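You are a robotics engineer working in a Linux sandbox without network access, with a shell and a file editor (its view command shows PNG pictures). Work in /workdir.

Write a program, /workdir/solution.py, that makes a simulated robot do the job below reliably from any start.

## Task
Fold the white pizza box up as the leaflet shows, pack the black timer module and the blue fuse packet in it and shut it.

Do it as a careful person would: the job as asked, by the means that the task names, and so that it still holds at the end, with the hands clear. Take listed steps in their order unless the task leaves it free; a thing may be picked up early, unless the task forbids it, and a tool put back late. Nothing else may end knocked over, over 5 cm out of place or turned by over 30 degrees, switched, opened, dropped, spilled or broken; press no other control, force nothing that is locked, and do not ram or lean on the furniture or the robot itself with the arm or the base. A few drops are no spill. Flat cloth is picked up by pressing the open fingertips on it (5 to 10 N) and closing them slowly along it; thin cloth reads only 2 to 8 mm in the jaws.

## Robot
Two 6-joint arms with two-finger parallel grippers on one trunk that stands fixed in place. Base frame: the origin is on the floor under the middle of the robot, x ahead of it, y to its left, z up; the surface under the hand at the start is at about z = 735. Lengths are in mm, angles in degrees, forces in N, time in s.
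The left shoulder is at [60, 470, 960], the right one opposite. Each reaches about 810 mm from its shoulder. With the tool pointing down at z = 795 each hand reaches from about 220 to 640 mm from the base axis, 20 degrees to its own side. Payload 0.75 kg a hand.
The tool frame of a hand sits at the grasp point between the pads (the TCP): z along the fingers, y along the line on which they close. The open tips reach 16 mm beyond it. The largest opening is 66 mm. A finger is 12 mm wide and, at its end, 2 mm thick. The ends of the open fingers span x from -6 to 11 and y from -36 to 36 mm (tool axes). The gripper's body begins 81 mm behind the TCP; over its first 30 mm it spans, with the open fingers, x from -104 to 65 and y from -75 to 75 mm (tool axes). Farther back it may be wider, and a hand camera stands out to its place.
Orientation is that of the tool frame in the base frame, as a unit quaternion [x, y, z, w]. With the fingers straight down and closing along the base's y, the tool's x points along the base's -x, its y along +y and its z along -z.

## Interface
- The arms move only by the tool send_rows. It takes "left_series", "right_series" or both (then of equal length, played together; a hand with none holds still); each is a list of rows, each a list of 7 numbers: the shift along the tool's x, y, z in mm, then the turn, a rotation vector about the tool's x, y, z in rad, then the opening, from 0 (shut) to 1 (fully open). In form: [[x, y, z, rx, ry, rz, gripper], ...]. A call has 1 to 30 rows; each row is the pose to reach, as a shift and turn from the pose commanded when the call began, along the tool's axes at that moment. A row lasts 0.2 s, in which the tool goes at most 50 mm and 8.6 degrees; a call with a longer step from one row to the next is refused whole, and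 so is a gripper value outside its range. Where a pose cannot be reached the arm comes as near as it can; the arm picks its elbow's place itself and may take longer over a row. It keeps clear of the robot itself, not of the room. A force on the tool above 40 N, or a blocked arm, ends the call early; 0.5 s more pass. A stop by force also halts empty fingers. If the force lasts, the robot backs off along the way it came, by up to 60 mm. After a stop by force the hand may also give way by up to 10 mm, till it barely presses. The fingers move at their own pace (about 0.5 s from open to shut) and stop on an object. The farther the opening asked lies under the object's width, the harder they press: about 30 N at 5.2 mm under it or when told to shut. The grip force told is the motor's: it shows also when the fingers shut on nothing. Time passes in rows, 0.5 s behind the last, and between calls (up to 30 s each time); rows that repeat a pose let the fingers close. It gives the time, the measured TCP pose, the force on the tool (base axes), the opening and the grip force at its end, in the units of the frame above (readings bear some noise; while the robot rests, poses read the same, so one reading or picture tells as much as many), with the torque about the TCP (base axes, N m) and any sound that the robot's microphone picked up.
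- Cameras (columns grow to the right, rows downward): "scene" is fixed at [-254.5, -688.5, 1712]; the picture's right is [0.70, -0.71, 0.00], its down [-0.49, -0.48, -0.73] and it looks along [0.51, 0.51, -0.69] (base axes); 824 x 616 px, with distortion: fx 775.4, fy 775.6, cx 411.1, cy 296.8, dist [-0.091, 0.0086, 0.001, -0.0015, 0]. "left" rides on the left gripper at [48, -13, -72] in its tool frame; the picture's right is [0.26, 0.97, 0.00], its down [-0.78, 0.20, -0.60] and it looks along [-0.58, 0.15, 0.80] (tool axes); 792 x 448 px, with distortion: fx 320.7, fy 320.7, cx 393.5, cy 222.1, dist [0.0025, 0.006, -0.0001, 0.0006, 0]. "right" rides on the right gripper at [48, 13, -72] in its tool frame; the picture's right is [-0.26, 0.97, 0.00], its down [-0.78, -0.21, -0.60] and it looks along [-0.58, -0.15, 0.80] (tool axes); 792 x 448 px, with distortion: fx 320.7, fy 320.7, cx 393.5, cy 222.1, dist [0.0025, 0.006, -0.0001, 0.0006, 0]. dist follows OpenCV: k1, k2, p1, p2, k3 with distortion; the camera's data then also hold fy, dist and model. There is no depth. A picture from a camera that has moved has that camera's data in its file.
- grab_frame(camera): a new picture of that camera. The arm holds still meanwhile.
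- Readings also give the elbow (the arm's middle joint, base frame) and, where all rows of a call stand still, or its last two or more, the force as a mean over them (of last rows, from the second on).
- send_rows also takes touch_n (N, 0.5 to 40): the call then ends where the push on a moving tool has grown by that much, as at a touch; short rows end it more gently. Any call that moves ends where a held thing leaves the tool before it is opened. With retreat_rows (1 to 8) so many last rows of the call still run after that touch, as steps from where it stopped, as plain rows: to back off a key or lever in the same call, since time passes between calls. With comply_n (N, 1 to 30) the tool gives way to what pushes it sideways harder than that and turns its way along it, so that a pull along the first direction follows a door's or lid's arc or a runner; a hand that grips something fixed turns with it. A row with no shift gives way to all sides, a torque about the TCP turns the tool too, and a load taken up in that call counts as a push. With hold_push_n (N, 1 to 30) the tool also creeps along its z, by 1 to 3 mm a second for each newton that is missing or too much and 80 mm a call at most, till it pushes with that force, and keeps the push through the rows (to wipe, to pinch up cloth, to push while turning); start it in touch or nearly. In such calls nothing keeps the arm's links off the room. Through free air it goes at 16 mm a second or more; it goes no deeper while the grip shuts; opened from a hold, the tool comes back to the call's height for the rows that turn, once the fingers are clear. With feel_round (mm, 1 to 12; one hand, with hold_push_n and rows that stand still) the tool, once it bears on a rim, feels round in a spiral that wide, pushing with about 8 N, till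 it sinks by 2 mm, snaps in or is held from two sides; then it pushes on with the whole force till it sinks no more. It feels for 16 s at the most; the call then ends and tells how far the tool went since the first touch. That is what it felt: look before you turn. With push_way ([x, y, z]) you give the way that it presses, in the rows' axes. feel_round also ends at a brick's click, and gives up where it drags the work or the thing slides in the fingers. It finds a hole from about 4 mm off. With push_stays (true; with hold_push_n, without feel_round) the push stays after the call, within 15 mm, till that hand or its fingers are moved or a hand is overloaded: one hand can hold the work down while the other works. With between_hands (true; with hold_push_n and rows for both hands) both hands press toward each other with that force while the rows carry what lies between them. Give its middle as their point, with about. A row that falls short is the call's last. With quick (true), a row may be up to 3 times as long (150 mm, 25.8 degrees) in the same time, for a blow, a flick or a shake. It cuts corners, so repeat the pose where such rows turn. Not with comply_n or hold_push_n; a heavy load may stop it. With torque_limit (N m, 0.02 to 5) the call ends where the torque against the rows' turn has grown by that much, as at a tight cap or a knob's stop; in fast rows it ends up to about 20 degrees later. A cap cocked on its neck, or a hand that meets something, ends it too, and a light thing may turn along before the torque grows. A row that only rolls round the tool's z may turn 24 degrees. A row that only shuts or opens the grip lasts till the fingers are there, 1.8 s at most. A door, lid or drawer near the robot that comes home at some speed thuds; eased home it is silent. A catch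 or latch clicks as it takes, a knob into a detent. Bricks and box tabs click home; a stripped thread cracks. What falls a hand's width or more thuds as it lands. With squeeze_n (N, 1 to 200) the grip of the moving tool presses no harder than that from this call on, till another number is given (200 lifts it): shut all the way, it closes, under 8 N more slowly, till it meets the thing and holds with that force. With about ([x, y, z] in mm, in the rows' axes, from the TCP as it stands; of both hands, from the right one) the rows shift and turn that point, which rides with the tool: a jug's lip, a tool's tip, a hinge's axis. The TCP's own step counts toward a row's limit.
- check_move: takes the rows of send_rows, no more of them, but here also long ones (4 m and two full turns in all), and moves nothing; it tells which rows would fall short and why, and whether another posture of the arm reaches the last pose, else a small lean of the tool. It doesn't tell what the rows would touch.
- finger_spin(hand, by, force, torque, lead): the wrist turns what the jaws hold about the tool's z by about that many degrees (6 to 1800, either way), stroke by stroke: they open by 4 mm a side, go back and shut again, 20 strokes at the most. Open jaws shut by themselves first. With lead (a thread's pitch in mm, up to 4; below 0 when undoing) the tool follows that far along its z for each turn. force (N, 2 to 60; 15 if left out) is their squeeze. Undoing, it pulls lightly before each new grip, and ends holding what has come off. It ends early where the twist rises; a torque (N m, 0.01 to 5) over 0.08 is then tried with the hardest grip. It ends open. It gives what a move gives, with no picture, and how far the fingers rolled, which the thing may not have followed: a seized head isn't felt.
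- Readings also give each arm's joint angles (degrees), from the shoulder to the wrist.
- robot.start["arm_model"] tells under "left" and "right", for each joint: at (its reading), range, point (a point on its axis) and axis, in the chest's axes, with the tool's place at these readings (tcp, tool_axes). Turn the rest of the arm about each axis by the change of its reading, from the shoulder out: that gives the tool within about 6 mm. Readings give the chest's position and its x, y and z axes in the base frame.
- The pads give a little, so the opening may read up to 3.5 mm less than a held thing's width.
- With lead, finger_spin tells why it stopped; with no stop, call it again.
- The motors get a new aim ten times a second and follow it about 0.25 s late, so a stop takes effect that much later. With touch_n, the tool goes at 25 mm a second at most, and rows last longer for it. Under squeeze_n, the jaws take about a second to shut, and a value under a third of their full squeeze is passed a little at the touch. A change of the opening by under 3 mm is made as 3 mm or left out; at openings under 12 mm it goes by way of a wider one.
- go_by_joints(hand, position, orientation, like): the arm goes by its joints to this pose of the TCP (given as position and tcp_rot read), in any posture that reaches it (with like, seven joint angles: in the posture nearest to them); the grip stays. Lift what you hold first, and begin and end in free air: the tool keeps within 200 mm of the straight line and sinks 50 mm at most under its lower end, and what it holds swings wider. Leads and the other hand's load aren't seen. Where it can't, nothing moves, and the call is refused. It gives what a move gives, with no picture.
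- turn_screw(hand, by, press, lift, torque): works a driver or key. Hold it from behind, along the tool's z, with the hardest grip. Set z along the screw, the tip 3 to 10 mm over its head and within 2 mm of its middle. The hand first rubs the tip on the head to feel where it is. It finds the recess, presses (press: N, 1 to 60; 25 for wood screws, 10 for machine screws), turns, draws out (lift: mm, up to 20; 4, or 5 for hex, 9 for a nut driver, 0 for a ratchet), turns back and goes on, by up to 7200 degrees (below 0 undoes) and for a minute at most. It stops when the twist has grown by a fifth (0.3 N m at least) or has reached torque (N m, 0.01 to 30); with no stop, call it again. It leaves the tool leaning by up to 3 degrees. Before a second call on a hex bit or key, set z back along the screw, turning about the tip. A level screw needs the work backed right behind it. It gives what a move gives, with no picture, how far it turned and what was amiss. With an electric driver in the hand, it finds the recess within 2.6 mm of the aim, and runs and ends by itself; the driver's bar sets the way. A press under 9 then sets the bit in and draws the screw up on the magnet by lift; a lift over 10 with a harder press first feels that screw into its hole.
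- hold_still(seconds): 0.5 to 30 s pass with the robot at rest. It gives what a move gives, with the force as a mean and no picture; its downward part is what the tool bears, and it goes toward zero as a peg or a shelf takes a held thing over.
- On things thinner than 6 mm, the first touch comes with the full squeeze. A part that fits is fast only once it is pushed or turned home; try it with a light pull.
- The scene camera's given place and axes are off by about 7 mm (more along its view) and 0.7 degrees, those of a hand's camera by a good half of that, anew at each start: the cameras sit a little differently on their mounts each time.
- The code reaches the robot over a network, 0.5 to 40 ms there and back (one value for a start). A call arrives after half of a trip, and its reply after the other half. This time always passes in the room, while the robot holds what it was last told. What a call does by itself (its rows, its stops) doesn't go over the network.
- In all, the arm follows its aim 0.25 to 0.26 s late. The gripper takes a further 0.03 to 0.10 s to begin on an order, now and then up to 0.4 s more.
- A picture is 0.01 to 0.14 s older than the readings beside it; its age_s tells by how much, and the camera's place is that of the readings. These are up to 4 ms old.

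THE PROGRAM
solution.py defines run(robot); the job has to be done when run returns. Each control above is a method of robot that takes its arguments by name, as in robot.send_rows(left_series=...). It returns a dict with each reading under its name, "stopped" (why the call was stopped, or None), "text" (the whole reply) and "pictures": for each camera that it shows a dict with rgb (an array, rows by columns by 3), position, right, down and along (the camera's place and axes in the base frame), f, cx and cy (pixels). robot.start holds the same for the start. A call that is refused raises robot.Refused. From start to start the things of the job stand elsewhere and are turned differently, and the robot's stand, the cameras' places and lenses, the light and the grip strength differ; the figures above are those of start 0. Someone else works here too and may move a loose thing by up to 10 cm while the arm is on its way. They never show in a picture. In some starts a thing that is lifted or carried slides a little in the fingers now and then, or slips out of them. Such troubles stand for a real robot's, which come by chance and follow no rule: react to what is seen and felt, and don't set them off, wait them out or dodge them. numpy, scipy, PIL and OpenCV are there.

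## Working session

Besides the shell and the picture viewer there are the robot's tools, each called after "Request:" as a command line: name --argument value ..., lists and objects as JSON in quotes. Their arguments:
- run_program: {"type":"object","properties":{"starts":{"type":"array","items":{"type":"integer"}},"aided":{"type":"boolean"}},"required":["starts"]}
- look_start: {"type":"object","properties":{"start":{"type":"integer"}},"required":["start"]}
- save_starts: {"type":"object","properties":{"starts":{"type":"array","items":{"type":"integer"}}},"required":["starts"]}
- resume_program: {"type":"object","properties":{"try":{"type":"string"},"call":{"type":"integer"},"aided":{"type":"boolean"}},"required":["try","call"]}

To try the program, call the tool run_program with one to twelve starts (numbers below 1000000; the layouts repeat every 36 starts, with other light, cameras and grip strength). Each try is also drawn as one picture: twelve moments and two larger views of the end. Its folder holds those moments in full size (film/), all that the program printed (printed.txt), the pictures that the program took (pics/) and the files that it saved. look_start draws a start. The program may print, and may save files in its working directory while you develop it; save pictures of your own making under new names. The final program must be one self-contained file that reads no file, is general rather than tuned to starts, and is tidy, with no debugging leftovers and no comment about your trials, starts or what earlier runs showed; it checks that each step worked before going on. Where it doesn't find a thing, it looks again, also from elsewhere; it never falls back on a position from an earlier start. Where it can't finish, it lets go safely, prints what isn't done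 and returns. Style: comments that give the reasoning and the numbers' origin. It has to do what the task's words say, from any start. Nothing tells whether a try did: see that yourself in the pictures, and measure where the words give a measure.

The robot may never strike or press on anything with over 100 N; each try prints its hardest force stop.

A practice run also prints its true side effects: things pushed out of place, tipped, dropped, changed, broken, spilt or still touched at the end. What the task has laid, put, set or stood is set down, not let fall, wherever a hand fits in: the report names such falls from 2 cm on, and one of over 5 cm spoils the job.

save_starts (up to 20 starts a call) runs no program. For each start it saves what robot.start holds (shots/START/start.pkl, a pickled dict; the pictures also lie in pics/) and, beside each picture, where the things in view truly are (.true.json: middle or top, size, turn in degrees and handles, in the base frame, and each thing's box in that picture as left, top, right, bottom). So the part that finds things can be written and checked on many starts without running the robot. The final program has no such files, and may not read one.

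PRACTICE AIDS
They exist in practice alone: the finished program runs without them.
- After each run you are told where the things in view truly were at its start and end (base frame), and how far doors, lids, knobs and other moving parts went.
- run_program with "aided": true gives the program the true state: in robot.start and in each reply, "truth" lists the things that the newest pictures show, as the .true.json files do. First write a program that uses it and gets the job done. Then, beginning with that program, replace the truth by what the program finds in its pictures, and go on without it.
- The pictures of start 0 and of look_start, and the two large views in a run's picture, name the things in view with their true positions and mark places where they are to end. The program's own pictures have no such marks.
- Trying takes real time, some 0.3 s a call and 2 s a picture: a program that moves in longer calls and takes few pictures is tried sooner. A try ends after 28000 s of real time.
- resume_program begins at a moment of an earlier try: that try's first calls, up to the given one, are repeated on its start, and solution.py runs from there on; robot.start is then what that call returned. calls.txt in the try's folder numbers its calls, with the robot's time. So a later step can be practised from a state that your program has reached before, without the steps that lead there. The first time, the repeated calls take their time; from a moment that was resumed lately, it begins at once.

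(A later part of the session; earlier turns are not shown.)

View /workdir/tmp/m.png

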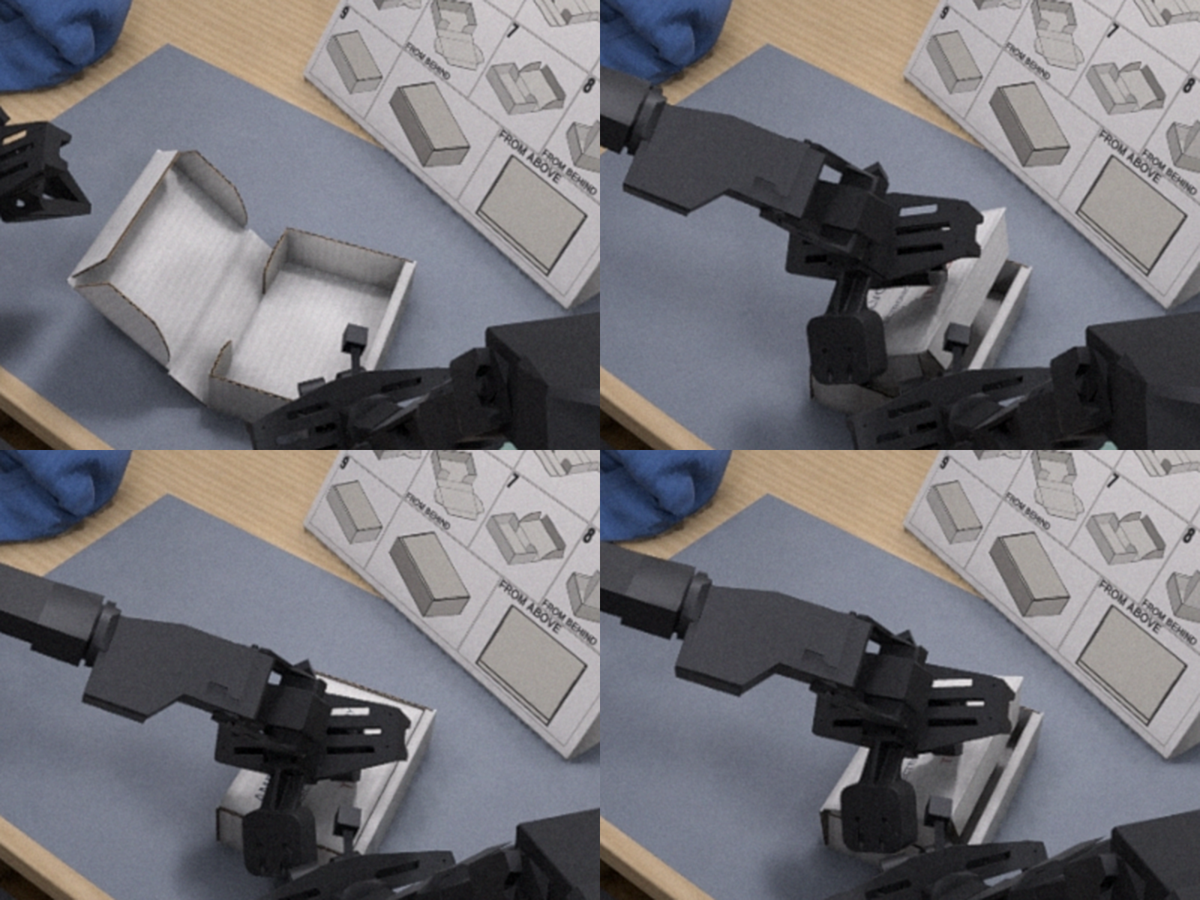

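```bash
cd /workdir && ls -la . src && wc -l src/*.py
```

```text
.:
total 256
drwxr-xr-x  9 agent agent  4096 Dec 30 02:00 .
drwxr-xr-x 22 root  root   4096 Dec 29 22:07 ..
drwxr-xr-x  2 agent agent  4096 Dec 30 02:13 __pycache__
-rw-r--r--  1 agent agent   936 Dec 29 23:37 ana.py
-rw-r--r--  1 agent agent   548 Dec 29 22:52 cam.py
-rw-r--r--  1 agent agent  1821 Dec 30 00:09 dry.py
-rw-r--r--  1 agent agent   230 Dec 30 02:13 exp.py
-rw-r--r--  1 agent agent  4980 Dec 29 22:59 fit0.py
-rw-r--r--  1 agent agent  2460 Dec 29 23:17 fit1.py
-rw-r--r--  1 agent agent  2083 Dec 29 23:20 fit2.py
-rw-r--r--  1 agent agent  2658 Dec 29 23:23 fit3.py
-rw-r--r--  1 agent agent  1267 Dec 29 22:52 geo0.py
-rw-r--r--  1 agent agent  1152 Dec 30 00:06 gv.py
-rw-r--r--  1 agent agent  1711 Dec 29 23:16 idk.py
-rw-r--r--  1 agent agent  1851 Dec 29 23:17 idk2.py
-rw-r--r--  1 agent agent   208 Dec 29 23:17 idk3.py
-rw-r--r--  1 agent agent  1375 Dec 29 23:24 idk4.py
-rw-r--r--  1 agent agent   813 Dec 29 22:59 kin.py
-rwxr-xr-x  1 agent agent   137 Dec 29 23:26 lg.sh
-rw-r--r--  1 agent agent  5828 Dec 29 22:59 lib0.py
-rw-r--r--  1 agent agent  8156 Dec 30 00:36 log.txt
-rwxr-xr-x  1 agent agent   121 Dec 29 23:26 mk.sh
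-rw-r--r--  1 agent agent   566 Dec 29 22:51 mont.py
drwxr-xr-x  2 agent agent  4096 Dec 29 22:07 pics
-rw-r--r--  1 agent agent 66205 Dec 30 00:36 rec.pkl
-rw-r--r--  1 agent agent   578 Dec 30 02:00 rec.py
drwxr-xr-x 40 agent agent  4096 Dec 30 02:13 runs
drwxr-xr-x 38 agent agent  4096 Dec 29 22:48 shots
-rw-r--r--  1 agent agent 40369 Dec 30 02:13 solution.py
drwxr-xr-x  2 agent agent  4096 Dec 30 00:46 src
drwxr-xr-x  3 agent agent  4096 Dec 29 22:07 start0
drwxr-xr-x  2 agent agent  4096 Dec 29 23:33 tmp
-rw-r--r--  1 agent agent  1041 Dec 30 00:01 top.py
-rw-r--r--  1 agent agent   992 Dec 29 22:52 true_poses.npy

src:
total 52
drwxr-xr-x 2 agent agent  4096 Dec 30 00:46 .
drwxr-xr-x 9 agent agent  4096 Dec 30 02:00 ..
-rw-r--r-- 1 agent agent 12949 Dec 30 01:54 a_base.py
-rw-r--r-- 1 agent agent  3598 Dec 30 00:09 b_box.py
-rw-r--r-- 1 agent agent 20205 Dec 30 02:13 d_ops.py
-rw-r--r-- 1 agent agent  3387 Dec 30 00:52 z_debug.py
  224 src/a_base.py
   52 src/b_box.py
  264 src/d_ops.py
   52 src/z_debug.py
  592 total
```

```bash
cd /workdir && cat src/a_base.py
```

```text
import re
import numpy as np, cv2
from scipy.spatial.transform import Rotation as Rot
from scipy.optimize import least_squares
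from scipy.ndimage import map_coordinates
from scipy.spatial.distance import cdist

class Trouble(Exception): pass
X, Y, Z = np.eye(3)
TABLE = 735.0
def unit(v):
    v = np.asarray(v, float); return v / np.linalg.norm(v)
def rmat(v):
    v = np.asarray(v, float); a = np.sqrt(v @ v)
    if a < 1e-9: return np.eye(3)
    x, y, z = v / a; K = np.array([[0, -z, y], [z, 0, -x], [-y, x, 0]])
    return np.eye(3) + np.sin(a) * K + (1 - np.cos(a)) * K @ K
def rvec(R): return Rot.from_matrix(R).as_rotvec()
def turn(axis, deg): return rmat(unit(axis) * np.radians(deg))
def sind(a): return np.sin(np.radians(a))
def cosd(a): return np.cos(np.radians(a))
def frame(z, y):
    z = unit(z); y = np.asarray(y, float); y = unit(y - z * (y @ z)); return np.column_stack([np.cross(y, z), y, z])
def leaning(way, tilt, y):
    return frame(-Z * cosd(tilt) + unit(np.asarray(way) * [1, 1, 0]) * sind(tilt), y)
DOWN = frame(-Z, Y)

SHOULDER = {'left': np.array([60., 470, 960]), 'right': np.array([60., -470, 960])}
SIGN = {'left': -1, 'right': 1}
UPPER, KINK = np.hypot(59.5, 300), np.degrees(np.arctan2(59.5, 300))
def Rz(a):
    c, s = cosd(a), sind(a); return np.array([[c, -s, 0], [s, c, 0], [0, 0, 1]])
def Ry(a):
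    c, s = cosd(a), sind(a); return np.array([[c, 0, s], [0, 1, 0], [-s, 0, c]])
def chain(hand, q):
    s = SIGN[hand]; S = SHOULDER[hand]
    R0 = Rz(s * q[0]); R1 = R0 @ Ry(q[1]); e = S + R1 @ [59.5, 0, 300]
    R2 = R1 @ Ry(q[2]); w = e + 300 * R2[:, 2]
    R3 = R2 @ Rz(s * q[3]); R = R3 @ Ry(q[4]) @ Rz(s * q[5])
    axes = np.array([s * Z, R0[:, 1], R0[:, 1], s * R2[:, 2], R3[:, 1], s * R[:, 2]])
    return w + 200 * R[:, 2], R, axes, np.array([S, S, e, w, w, w])
def solve(hand, p, R, like=None):
    s = SIGN[hand]; d = p - 200 * R[:, 2] - SHOULDER[hand]; reach = np.linalg.norm(d)
    L = np.clip(reach, 50, UPPER + 299.5)
    waist = np.degrees(np.arctan2(d[1], d[0]))
    shoulder = np.degrees(np.arctan2(np.hypot(d[0], d[1]), d[2]) - np.arccos((UPPER**2 + L * L - 300**2) / (2 * UPPER * L))) - KINK
    elbow = 180 - np.degrees(np.arccos((UPPER**2 + 300**2 - L * L) / (2 * UPPER * 300))) + KINK
    M = (Rz(waist) @ Ry(shoulder + elbow)).T @ R
    a, b, c = np.degrees([np.arctan2(M[1, 2], M[0, 2]), np.arccos(np.clip(M[2, 2], -1, 1)), np.arctan2(M[2, 1], -M[2, 0])])
    q = np.array([s * waist, shoulder, elbow, s * a, b, s * c])
    if like is not None:
        both = [q, q * [1, 1, 1, 1, -1, 1] + [0, 0, 0, 180, 0, 180]]
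        both = [like + (v - like + 180) % 360 - 180 for v in both]
        q = min(both, key=lambda v: np.abs(v - like).sum())
    return q, reach

MOUNT = {'left': (np.array([48.15, -12.8, -72.4]), rmat([-.544, -.419, 1.2635])),
         'right': (np.array([48.2, 12.83, -73.5]), rmat([-.448, -.5835, 1.7605]))}
GIVE = np.array([.8, .25, .3, 1., .8, 3.])
def finger(side, width=66.): return np.array([3.25, side * width / 2, 15.9])
TIP = finger(0)

class Arm:
    def __init__(self, bot, hand):
        self.bot, self.hand = bot, hand
        self.cal = np.zeros(17)
        self.cp, self.cR = self.read_pose()
        self.grip = self.width / 66
        self.way = np.zeros(6); self.trim = np.zeros(6)
        self.goal = self.pose(); self.load = np.zeros(3); self.last = None
    def read_pose(self):
        r = self.bot.reply
        return np.array(r[self.hand + '_position'], float), Rot.from_quat(r[self.hand + '_tcp_rot']).as_matrix()
    @property
    def q(self): return np.delete(np.array(self.bot.reply[self.hand + '_joint angles'], float), 2)
    @property
    def width(self): return self.bot.reply[self.hand + '_grip_width']
    @property
    def force(self): return np.array(self.bot.reply[self.hand + '_ft_force'], float)
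    def pose(self, q=None, cal=None):
        cal = self.cal if cal is None else cal
        p, R = chain(self.hand, (self.q if q is None else q) + cal[:6])[:2]
        B = rmat(np.radians([cal[15], cal[16], 0])); S = SHOULDER[self.hand]
        return S + B @ (p - S) + cal[12:15], B @ R
    def camera(self, q=None, cal=None):
        cal = self.cal if cal is None else cal
        p, R = self.pose(q, cal); m, M = MOUNT[self.hand]
        return p + R @ (m + cal[6:9]), R @ rmat(np.radians(cal[9:12])) @ M
    def point(self, off=TIP):
        p, R = self.pose(); return p + R @ off
    def joints_for(self, p, R, like=None):
        B = rmat(np.radians([self.cal[15], self.cal[16], 0])); S = SHOULDER[self.hand]
        q, reach = solve(self.hand, S + B.T @ (p - self.cal[12:15] - S), B.T @ R, None if like is None else like + self.cal[:6])
        return q - self.cal[:6], reach
    def aim(self, q, load, at):
        p, R, axes, pts = chain(self.hand, q)
        lever = lambda x: np.cross(axes, (x - pts) / 1000)
        ge, gw = -lever(pts[2])[:, 2], -lever(pts[3])[:, 2]
        gt = -lever(pts[3] + 100 * R[:, 2] - 25 * R[:, 0])[:, 2]
        sag = np.array([0, 3.24 * ge[1] + 1.8 * (gw[1] - ge[1]) + 2 * (gt[1] - gw[1]), 2.05 * gw[2] + 1.0 * (gt[2] - gw[2]), 6.2 * gt[3], 3.3 * gt[4], 0])
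        stick = np.array([.25, .18 + 1.15 * abs(gt[1]), .5, .16, .18, .33])
        return q - sag + GIVE * (lever(p + R @ at) @ load), stick
    def commands(self, path):
        out = [(self.cp, self.cR, self.grip)]; q = self.q
        if self.last is None: self.last = self.aim(q, np.zeros(3), TIP)[0]
        for p, R, grip, load, at in path:
            q, reach = self.joints_for(p, R, q)
            aim, stick = self.aim(q, load, at)
            self.way = np.clip(self.way + (aim - self.last) / 0.08, -1, 1); self.last = aim
            out.append((*chain(self.hand, aim + stick * self.way + self.trim)[:2], grip))
        self.grip, self.goal, self.load = grip, (p, R), load
        return out
    def rows(self, commands):
        rows = [[*map(float, self.cR.T @ (p - self.cp)), *map(float, rvec(self.cR.T @ R)), float(np.clip(grip, 0, 1))] for p, R, grip in commands]
        self.cp, self.cR = commands[-1][:2]
        return rows
    def path(self): return Path(self)
    def spheres(self, pose=None, width=None):
        p, R = pose or self.goal
        return hand_spheres(self.hand, p, R, self.grip * 66 if width is None else width)
    def fit(self, p, R, like=None):
        """Joints for a pose, and how many mm or degrees it stays inside reach and joint limits."""
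        q, reach = self.joints_for(p, R, like)
        return q, min(REACH - reach, *(q - LIMITS[0]), *(LIMITS[1] - q))
    def resync(self):
        p, R = self.pose(); self.trim[:] = 0; self.way[:] = 0; self.goal = p, R; self.load = np.zeros(3)
        self.last = self.aim(self.q, self.load, TIP)[0]
        self.command(*chain(self.hand, self.last)[:2])
    def command(self, p, R):
        self.cp, self.cR = p, R
        self.bot.take(self.bot.robot.go_by_joints(hand=self.hand, position=self.cp.tolist(), orientation=Rot.from_matrix(self.cR).as_quat().tolist(), like=np.insert(self.q, 2, 0).tolist()))
    def settle(self, at=TIP, tol=1.0, tries=3):
        for _ in range(tries):
            p, R = self.goal
            if np.linalg.norm(self.point(at) - p - R @ at) < tol: break
            e = self.joints_for(p, R, self.q)[0] - self.q
            off = np.abs(e) > 0.09
            self.trim += np.where(off & (np.sign(e) * self.way > 0.9), np.clip(e, -.5, .5), 0)
            self.way = np.where(off, np.sign(e), self.way)
            self.bot.play({self: [(p, R, self.grip, self.load, at)]})

REACH = 588.
LIMITS = np.array([[-170, -100, 6, -170, -100, -170], [170, 68, 174, 170, 120, 170]])
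def hand_spheres(hand, p, R, width):
    S = [(x, y, -93, 20) for x in (-17, 17) for y in (-58, -29, 0, 29, 58)]
    S += [(-82, 0, -120, 30), (-45, 0, -130, 22), (50, 13 * SIGN[hand], -77, 17), (0, 0, -130, 30), (0, 0, -168, 32)]
    S += [(x, s * (width / 2 + y), z, r) for s in (-1, 1) for x, y, z, r in ((0, 17, -55, 24), (0, 11, -30, 16), (2, 6, -10, 10))]
    S = np.array(S, float); S[:, :3] = p + S[:, :3] @ R.T
    wrist, elbow = chain(hand, solve(hand, p, R)[0])[3][[3, 2]]
    return np.vstack([S, [[*(wrist + (elbow - wrist) * t), 40] for t in (0, .2, .4, .6)]])
def gap(A, B):
    if not len(A) or not len(B): return 99.
    return (cdist(A[:, :3], B[:, :3]) - A[:, 3:] - B[:, 3]).min()
def room_gap(S):
    plate = np.hypot(np.maximum(S[:, 0] - 180, 0), np.maximum(S[:, 2] - 838, 0))
    return (np.minimum(plate, S[:, 2] - TABLE + 10) - S[:, 3]).min()
def low_corner(R):
    c = np.array([[x, y, 15.9] for x in (-1.76, 8.25) for y in (-1.5, 1.5)])
    h = c @ R[2]; return c[h < h.min() + .2].mean(0)

class Path(list):
    def __init__(self, arm):
        self.arm = arm; self.end = (*arm.goal, arm.grip, arm.load, TIP)
    def add(self, point, R=None, at=None, grip=None, load=(0, 0, 0)):
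        p0, R0, g0, l0, a0 = self.end
        R = R0 if R is None else R; at = a0 if at is None else at
        self.end = (point - R @ at, R, g0 if grip is None else grip, np.asarray(load, float), at)
        self.append(self.end); return self
    def to(self, point=None, R=None, at=None, grip=None, load=(0, 0, 0), step=25., n=None):
        p0, R0, g0, l0, a0 = self.end; at = a0 if at is None else at
        a = p0 + R0 @ at; b = a if point is None else np.asarray(point, float); R = R0 if R is None else R
        w = rvec(R0.T @ R); far = max(np.linalg.norm(b - a), np.linalg.norm(b - R @ at - p0))
        n = n or max(1, int(np.ceil(max(far / step, np.degrees(np.linalg.norm(w)) / 5.5))))
        for t in np.arange(1, n + 1) / n:
            self.add(a + (b - a) * t, R0 @ rmat(w * t), at, grip, l0 + (np.asarray(load) - l0) * t)
        return self
    def by(self, d, **k):
        p, R, _, _, at = self.end; at = k.get('at', at); return self.to(p + R @ at + d, **k)
    def wait(self, n):
        self.extend([self.end] * n); return self
    def over(self, point, R, at=TIP, grip=None, high=75.):
        """Up, across and down again; the wrist turns as it would between the two postures."""
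        arm = self.arm; arm.trim[:] = 0
        p0, R0 = self.end[:2]; a = p0 + R0 @ TIP; b = point - R @ at + R @ TIP
        a[2] = max(a[2], TABLE + high); b[2] = max(b[2], TABLE + high)
        self.to(a, at=TIP)
        q0 = arm.joints_for(a - R0 @ TIP, R0, arm.q)[0]; q1 = arm.joints_for(b - R @ TIP, R)[0]
        roll = (q1[5] - q0[5]) + (q1[3] - q0[3]) * cosd((q0[4] + q1[4]) / 2) - (q1[0] - q0[0])
        lean = rmat(np.cross(R0[:, 2], R[:, 2]) / max(np.sinc(np.arccos(np.clip(R0[:, 2] @ R[:, 2], -1, 1)) / np.pi), 1e-6))
        twist = np.degrees(rvec((lean @ R0).T @ R)[2]); twist += 360 * round((SIGN[arm.hand] * roll - twist) / 360)
        w = rvec(lean); n = int(max(1, np.ceil(max(np.linalg.norm(b - a) / 30, np.hypot(np.degrees(np.linalg.norm(w)), twist) / 6.5))))
        for t in np.arange(1, n + 1) / n: self.add(a + (b - a) * t, rmat(w * t) @ R0 @ Rz(twist * t), TIP, grip)
        return self.to(point, R, at)
    def play(self, *others, **opt): return self.arm.bot.play({p.arm: p for p in (self, *others) if len(p)}, **opt)

class Bot:
    def __init__(self, robot):
        self.robot = robot; self.reply = dict(robot.start); self.sounds = []
        self.left, self.right = Arm(self, 'left'), Arm(self, 'right')
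    def other(self, arm): return self.right if arm is self.left else self.left
    def take(self, reply):
        self.reply.update(reply); return reply
    def play(self, paths, **opt):
        n = max(map(len, paths.values()))
        coarse = {a: a.commands(list(p) + [p[-1]] * (n - len(p))) for a, p in paths.items()}; paths = {a: [] for a in paths}
        for i in range(n):
            steps = {a: (c[i + 1][0] - c[i][0], rvec(c[i][1].T @ c[i + 1][1])) for a, c in coarse.items()}
            parts = 1 + int(max(max(np.linalg.norm(d) / 46, np.linalg.norm(w) / np.radians(8)) for d, w in steps.values()))
            for a, (d, w) in steps.items():
                p, R, _ = coarse[a][i]; paths[a] += [(p + d * t, R @ rmat(w * t), coarse[a][i + 1][2]) for t in np.arange(1, parts + 1) / parts]
        i = 0
        while i < len(paths[a]):
            r = self.take(self.robot.send_rows(**{a.hand + '_series': a.rows(p[i:i + 30]) for a, p in paths.items()}, **opt))
            short = [v for k, v in r.items() if 'out of reach' in k]
            if r['stopped'] and 'left the tool' in r['stopped'] and not short:
                i += int(re.search(r'row (\d+)', r['stopped'])[1]); self.let_go = True
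                for a in (self.left, self.right): a.command(*(paths[a][i - 1][:2] if a in paths else (a.cp, a.cR)))
            elif short or r['stopped']:
                self.left.resync(); self.right.resync()
                raise Trouble((short or [r['stopped']])[0])
            else: i += 30
        return r
    def hold(self, seconds): self.take(self.robot.hold_still(seconds=seconds))
    def grab(self, name): return self.robot.grab_frame(camera=name)['pictures'][name]
```

```bash
cd /workdir && cat src/b_box.py && cat src/z_debug.py && cat exp.py && cat mk.sh lg.sh
```

```text
def both_halves(points): return points + [(-u, v) for u, v in points[::-1]]
# name: (parent, point on the crease, direction from the crease to the free edge, outline)
PANELS = {
    'base': (None, (0, 0), (0, 0), both_halves([(91.5, -61.5), (91.5, 61.5)])),
    'front': ('base', (0, -61.5), (0, -1), both_halves([(92.8, -104.5), (92.8, -61.5)])),
    'top': ('front', (0, -104.5), (0, -1), both_halves([(88.9, -111.3), (88.9, -104.5)])),
    'inner': ('top', (0, -111.3), (0, -1), both_halves([(33, -152.3), (34, -155.3), (67, -155.3), (68, -152.3), (85.4, -152.3), (88.5, -111.3)])),
    'back': ('base', (0, 61.5), (0, 1), both_halves([(91.45, 61.5), (91.45, 104.7)])),
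    'lid': ('back', (0, 104.7), (0, 1), both_halves([(87.9, 104.7), (87.9, 217.7)])),
    'flap': ('lid', (0, 217.7), (0, 1), both_halves([(82.3, 217.7), (70.8, 252.2)]))}
for s, tag in ((-1, '-'), (1, '+')):
    for name, parent, crease, way, outline in (
            ('side', 'base', (91.5, 0), (1, 0), [(91.5, -58.4), (134.3, -58.4), (134.3, 58.4), (91.5, 58.4)]),
            ('front ear', 'side' + tag, (113.3, -58.2), (0, -1), [(94.5, -114.1), (122.3, -114.1), (132.2, -94), (132.2, -58.2), (94.5, -58.2)]),
            ('back ear', 'side' + tag, (113.3, 58.2), (0, 1), [(94.5, 58.2), (132.3, 58.2), (132.3, 88.5), (122.5, 108.4), (94.5, 108.4)]),
            ('wing', 'lid', (86.9, 173), (1, 0), [(86.9, 110.3), (94, 111.5), (100.6, 116.2), (109.3, 126.3), (116.3, 137.9), (121.9, 149.5), (121.9, 197.3), (86.9, 211.2)])):
        PANELS[name + tag] = (parent, (s * crease[0], crease[1]), (s * way[0], way[1]), [(s * u, v) for u, v in outline][::s])
CARD = 3.0

class Box:
    def __init__(self, x, y, yaw, angles=None):
        self.place = np.array([x, y, yaw], float); self.angle = dict.fromkeys(PANELS, 0.); self.angle.update(angles or {})
    def copy(self, place=None, **angles): return Box(*(self.place if place is None else place), {**self.angle, **angles})
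    @property
    def U(self): return Rz(self.place[2])[:, 0]
    @property
    def V(self): return Rz(self.place[2])[:, 1]
    def at(self, u, v, h=0.): return np.array([*self.place[:2], TABLE]) + Rz(self.place[2]) @ [u, v, h]
    def local(self, p): return (p - self.at(0, 0)) @ Rz(self.place[2])
    def frames(self):
        F = {'base': (Rz(self.place[2]), self.at(0, 0, CARD / 2))}
        for name, (parent, crease, way, _) in PANELS.items():
            if parent:
                R, t = F[parent]; c = np.array([*crease, 0.])
                Q = R @ rmat(np.array([way[1], -way[0], 0.]) * np.radians(self.angle[name]))
                F[name] = Q, t + R @ c - Q @ c
        return F
    def crease(self, name):
        """Middle of a crease, the way its panel points when unfolded, and the panel's depth."""
        parent, crease, way, outline = PANELS[name]; R, t = self.frames()[parent]
        return t + R @ [*crease, 0], R @ [*way, 0], ((np.array(outline) - crease) @ way).max()
    def standing(self, skip=()):
        """Small spheres that cover whatever stands up from the table."""
        P = np.vstack([t + GRID[n] @ R.T for n, (R, t) in self.frames().items() if n not in skip])
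        P = P[P[:, 2] > TABLE + 8]; return np.column_stack([P, np.full(len(P), 3.)])
def panel_grid(outline):
    o = np.array(outline, 'f4'); lo, hi = o.min(0), o.max(0)
    g = [(u, v, 0) for u in np.linspace(lo[0], hi[0], int((hi - lo)[0] / 12) + 2) for v in np.linspace(lo[1], hi[1], int((hi - lo)[1] / 12) + 2)
         if cv2.pointPolygonTest(o, (u, v), True) > -1]
    return np.array(g)
GRID = {n: panel_grid(p[3]) for n, p in PANELS.items()}

# ---------------- practice-only helpers
import builtins,traceback,pickle
np.set_printoptions(precision=1,suppress=True,linewidth=200)
_LOG=[];_REC=[];_N=[0];TRUTH={}
def print(*a): _LOG.append(' '.join(str(x) for x in a))
class _Spy:
    def __init__(s,r): s._r=r;s.start=r.start;s.Refused=r.Refused;_tr(r.start)
    def __getattr__(s,k):
        f=getattr(s._r,k)
        def g(**kw):
            _N[0]+=1
            r=f(**kw);_tr(r)
            if r.get('stopped'): print('  [stopped]',_N[0],r['stopped'][:140])
            for a,b in r.items():
                if 'reach' in a or 'sound' in a or not a.startswith(('left','right','time','chest','taken','stop','text','pictures','truth')): print('  [key]',_N[0],a[:12],str(b)[:130])
            for l in r['text'].split('\n'):
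                if not l.startswith(('left','right','time','chest','taken','stop')): print('  [txt]',_N[0],l[:140])
            _REC.append((k,kw,{a:b for a,b in r.items() if a not in('pictures','text')}))
            return r
        return g
def _tr(r):
    for e in r.get('truth') or []: TRUTH[e['name'].replace('white pizza box ','')]=dict(e,n=_N[0])
TN={'white pizza box':('base',0,0),'front wall':('front',0,-83.2),'wall top':('top',0,-108.2),'inner wall':('inner',0,-132.5),'back wall':('back',0,83.3),'lid':('lid',0,161.3),'lid flap':('flap',0,234.9)}
for w,s,t in(('left',-1,'-'),('right',1,'+')):
    TN.update({w+' side':('side'+t,s*113.2,0),w+' front ear':('front ear'+t,s*113,-85.3),w+' back ear':('back ear'+t,s*113,82.6),w+' lid wing':('wing'+t,s*102.7,164)})
def true_box():
    last=max(e['n'] for e in TRUTH.values());b=TRUTH['white pizza box']
    box=Box(*b['centre'][:2],b['yaw'],{TN[n][0]:e['now'] for n,e in TRUTH.items() if n in TN and 'now' in e})
    use=[n for n,e in TRUTH.items() if n in TN and e['n']>=last-1]
    def res(x):
        F=box.copy(x).frames();return np.concatenate([(F[TN[n][0]][1]+F[TN[n][0]][0]@[*TN[n][1:],0]-TRUTH[n]['centre'])[:2] for n in use]+[(x-box.place)*.05])
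    return box.copy(least_squares(res,box.place,loss='soft_l1').x)
def angles():
    b=true_box();last=max(e['n'] for e in TRUTH.values());old={TN[n][0] for n,e in TRUTH.items() if n in TN and e['n']<last-1}
    t=TRUTH['white pizza box'].get('tilt')
    return f'#{_N[0]} '+' '.join(f"{''.join(w[0] for w in n.split()) if ' ' in n else n[:2]}{n[-1] if n[-1] in '+-' else ''}={a:.0f}"+('?' if n in old else '') for n,a in b.angle.items() if abs(a)>=1.5)+f" |{b.place}"+(f' t{t}' if t else '')
def true_see(self,arm=None):
    if arm: self.bot.grab(arm.hand)
    self.bot.grab('scene');self.box=true_box();return self.box
def cheat(robot,start=33):
    Job.see=true_see;J=Job(robot)
    for A in(J.L,J.R): A.cal=np.array(CAL[start,A.hand],float);A.resync()
    return J
CAL={(0,'left'):[.75,.43,.09,-3.41,-2.07,-1.69,1.72,1.34,1.22,-.41,-.13,0,-6.16,-5.49,.46,.24,-.51],
(0,'right'):[-.27,.38,-.32,.93,-.07,-2.65,-1.58,.98,5.45,-.34,-.14,-.06,-1.47,-1.4,-.59,.3,-.12],
(33,'left'):[.27,-.13,-.98,-.87,-.12,-1.26,4.52,-2.97,-6.78,.03,.05,.04,-4.97,-.72,-1.88,.14,.47],
(33,'right'):[-.57,.04,.04,2.0,.5,-2.28,3.1,.1,-8.47,.21,.54,-.03,2.38,-2.51,-.05,.39,.08]}
def run(robot):
    try: main(_Spy(robot))
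    except Exception: print(traceback.format_exc());builtins.print(traceback.format_exc()[-500:])
    open('log.txt','w').write('\n'.join(_LOG)+'\n');pickle.dump(_REC,open('rec.pkl','wb'))
def main(robot):
    J=cheat(robot);J.edge=245;L,R=J.L,J.R;J.see(L);J.see(R);print(angles())
    J.raise_lid(L);J.see(L);print(angles())
    J.park(L).play(J.park(R));J.see();print(angles())
    J.shut(L);J.see(L);print(angles())
#!/bin/bash
cd /workdir; cat src/[a-y]_*.py src/z_debug.py ${1:-exp.py} > solution.py; python3 -m py_compile solution.py
#!/bin/bash
cd /workdir; N=$(ls runs | tail -1 | cut -d_ -f1); for d in runs/${N}_*; do echo "== $d"; cut -c1-${1:-170} $d/log.txt; done
```

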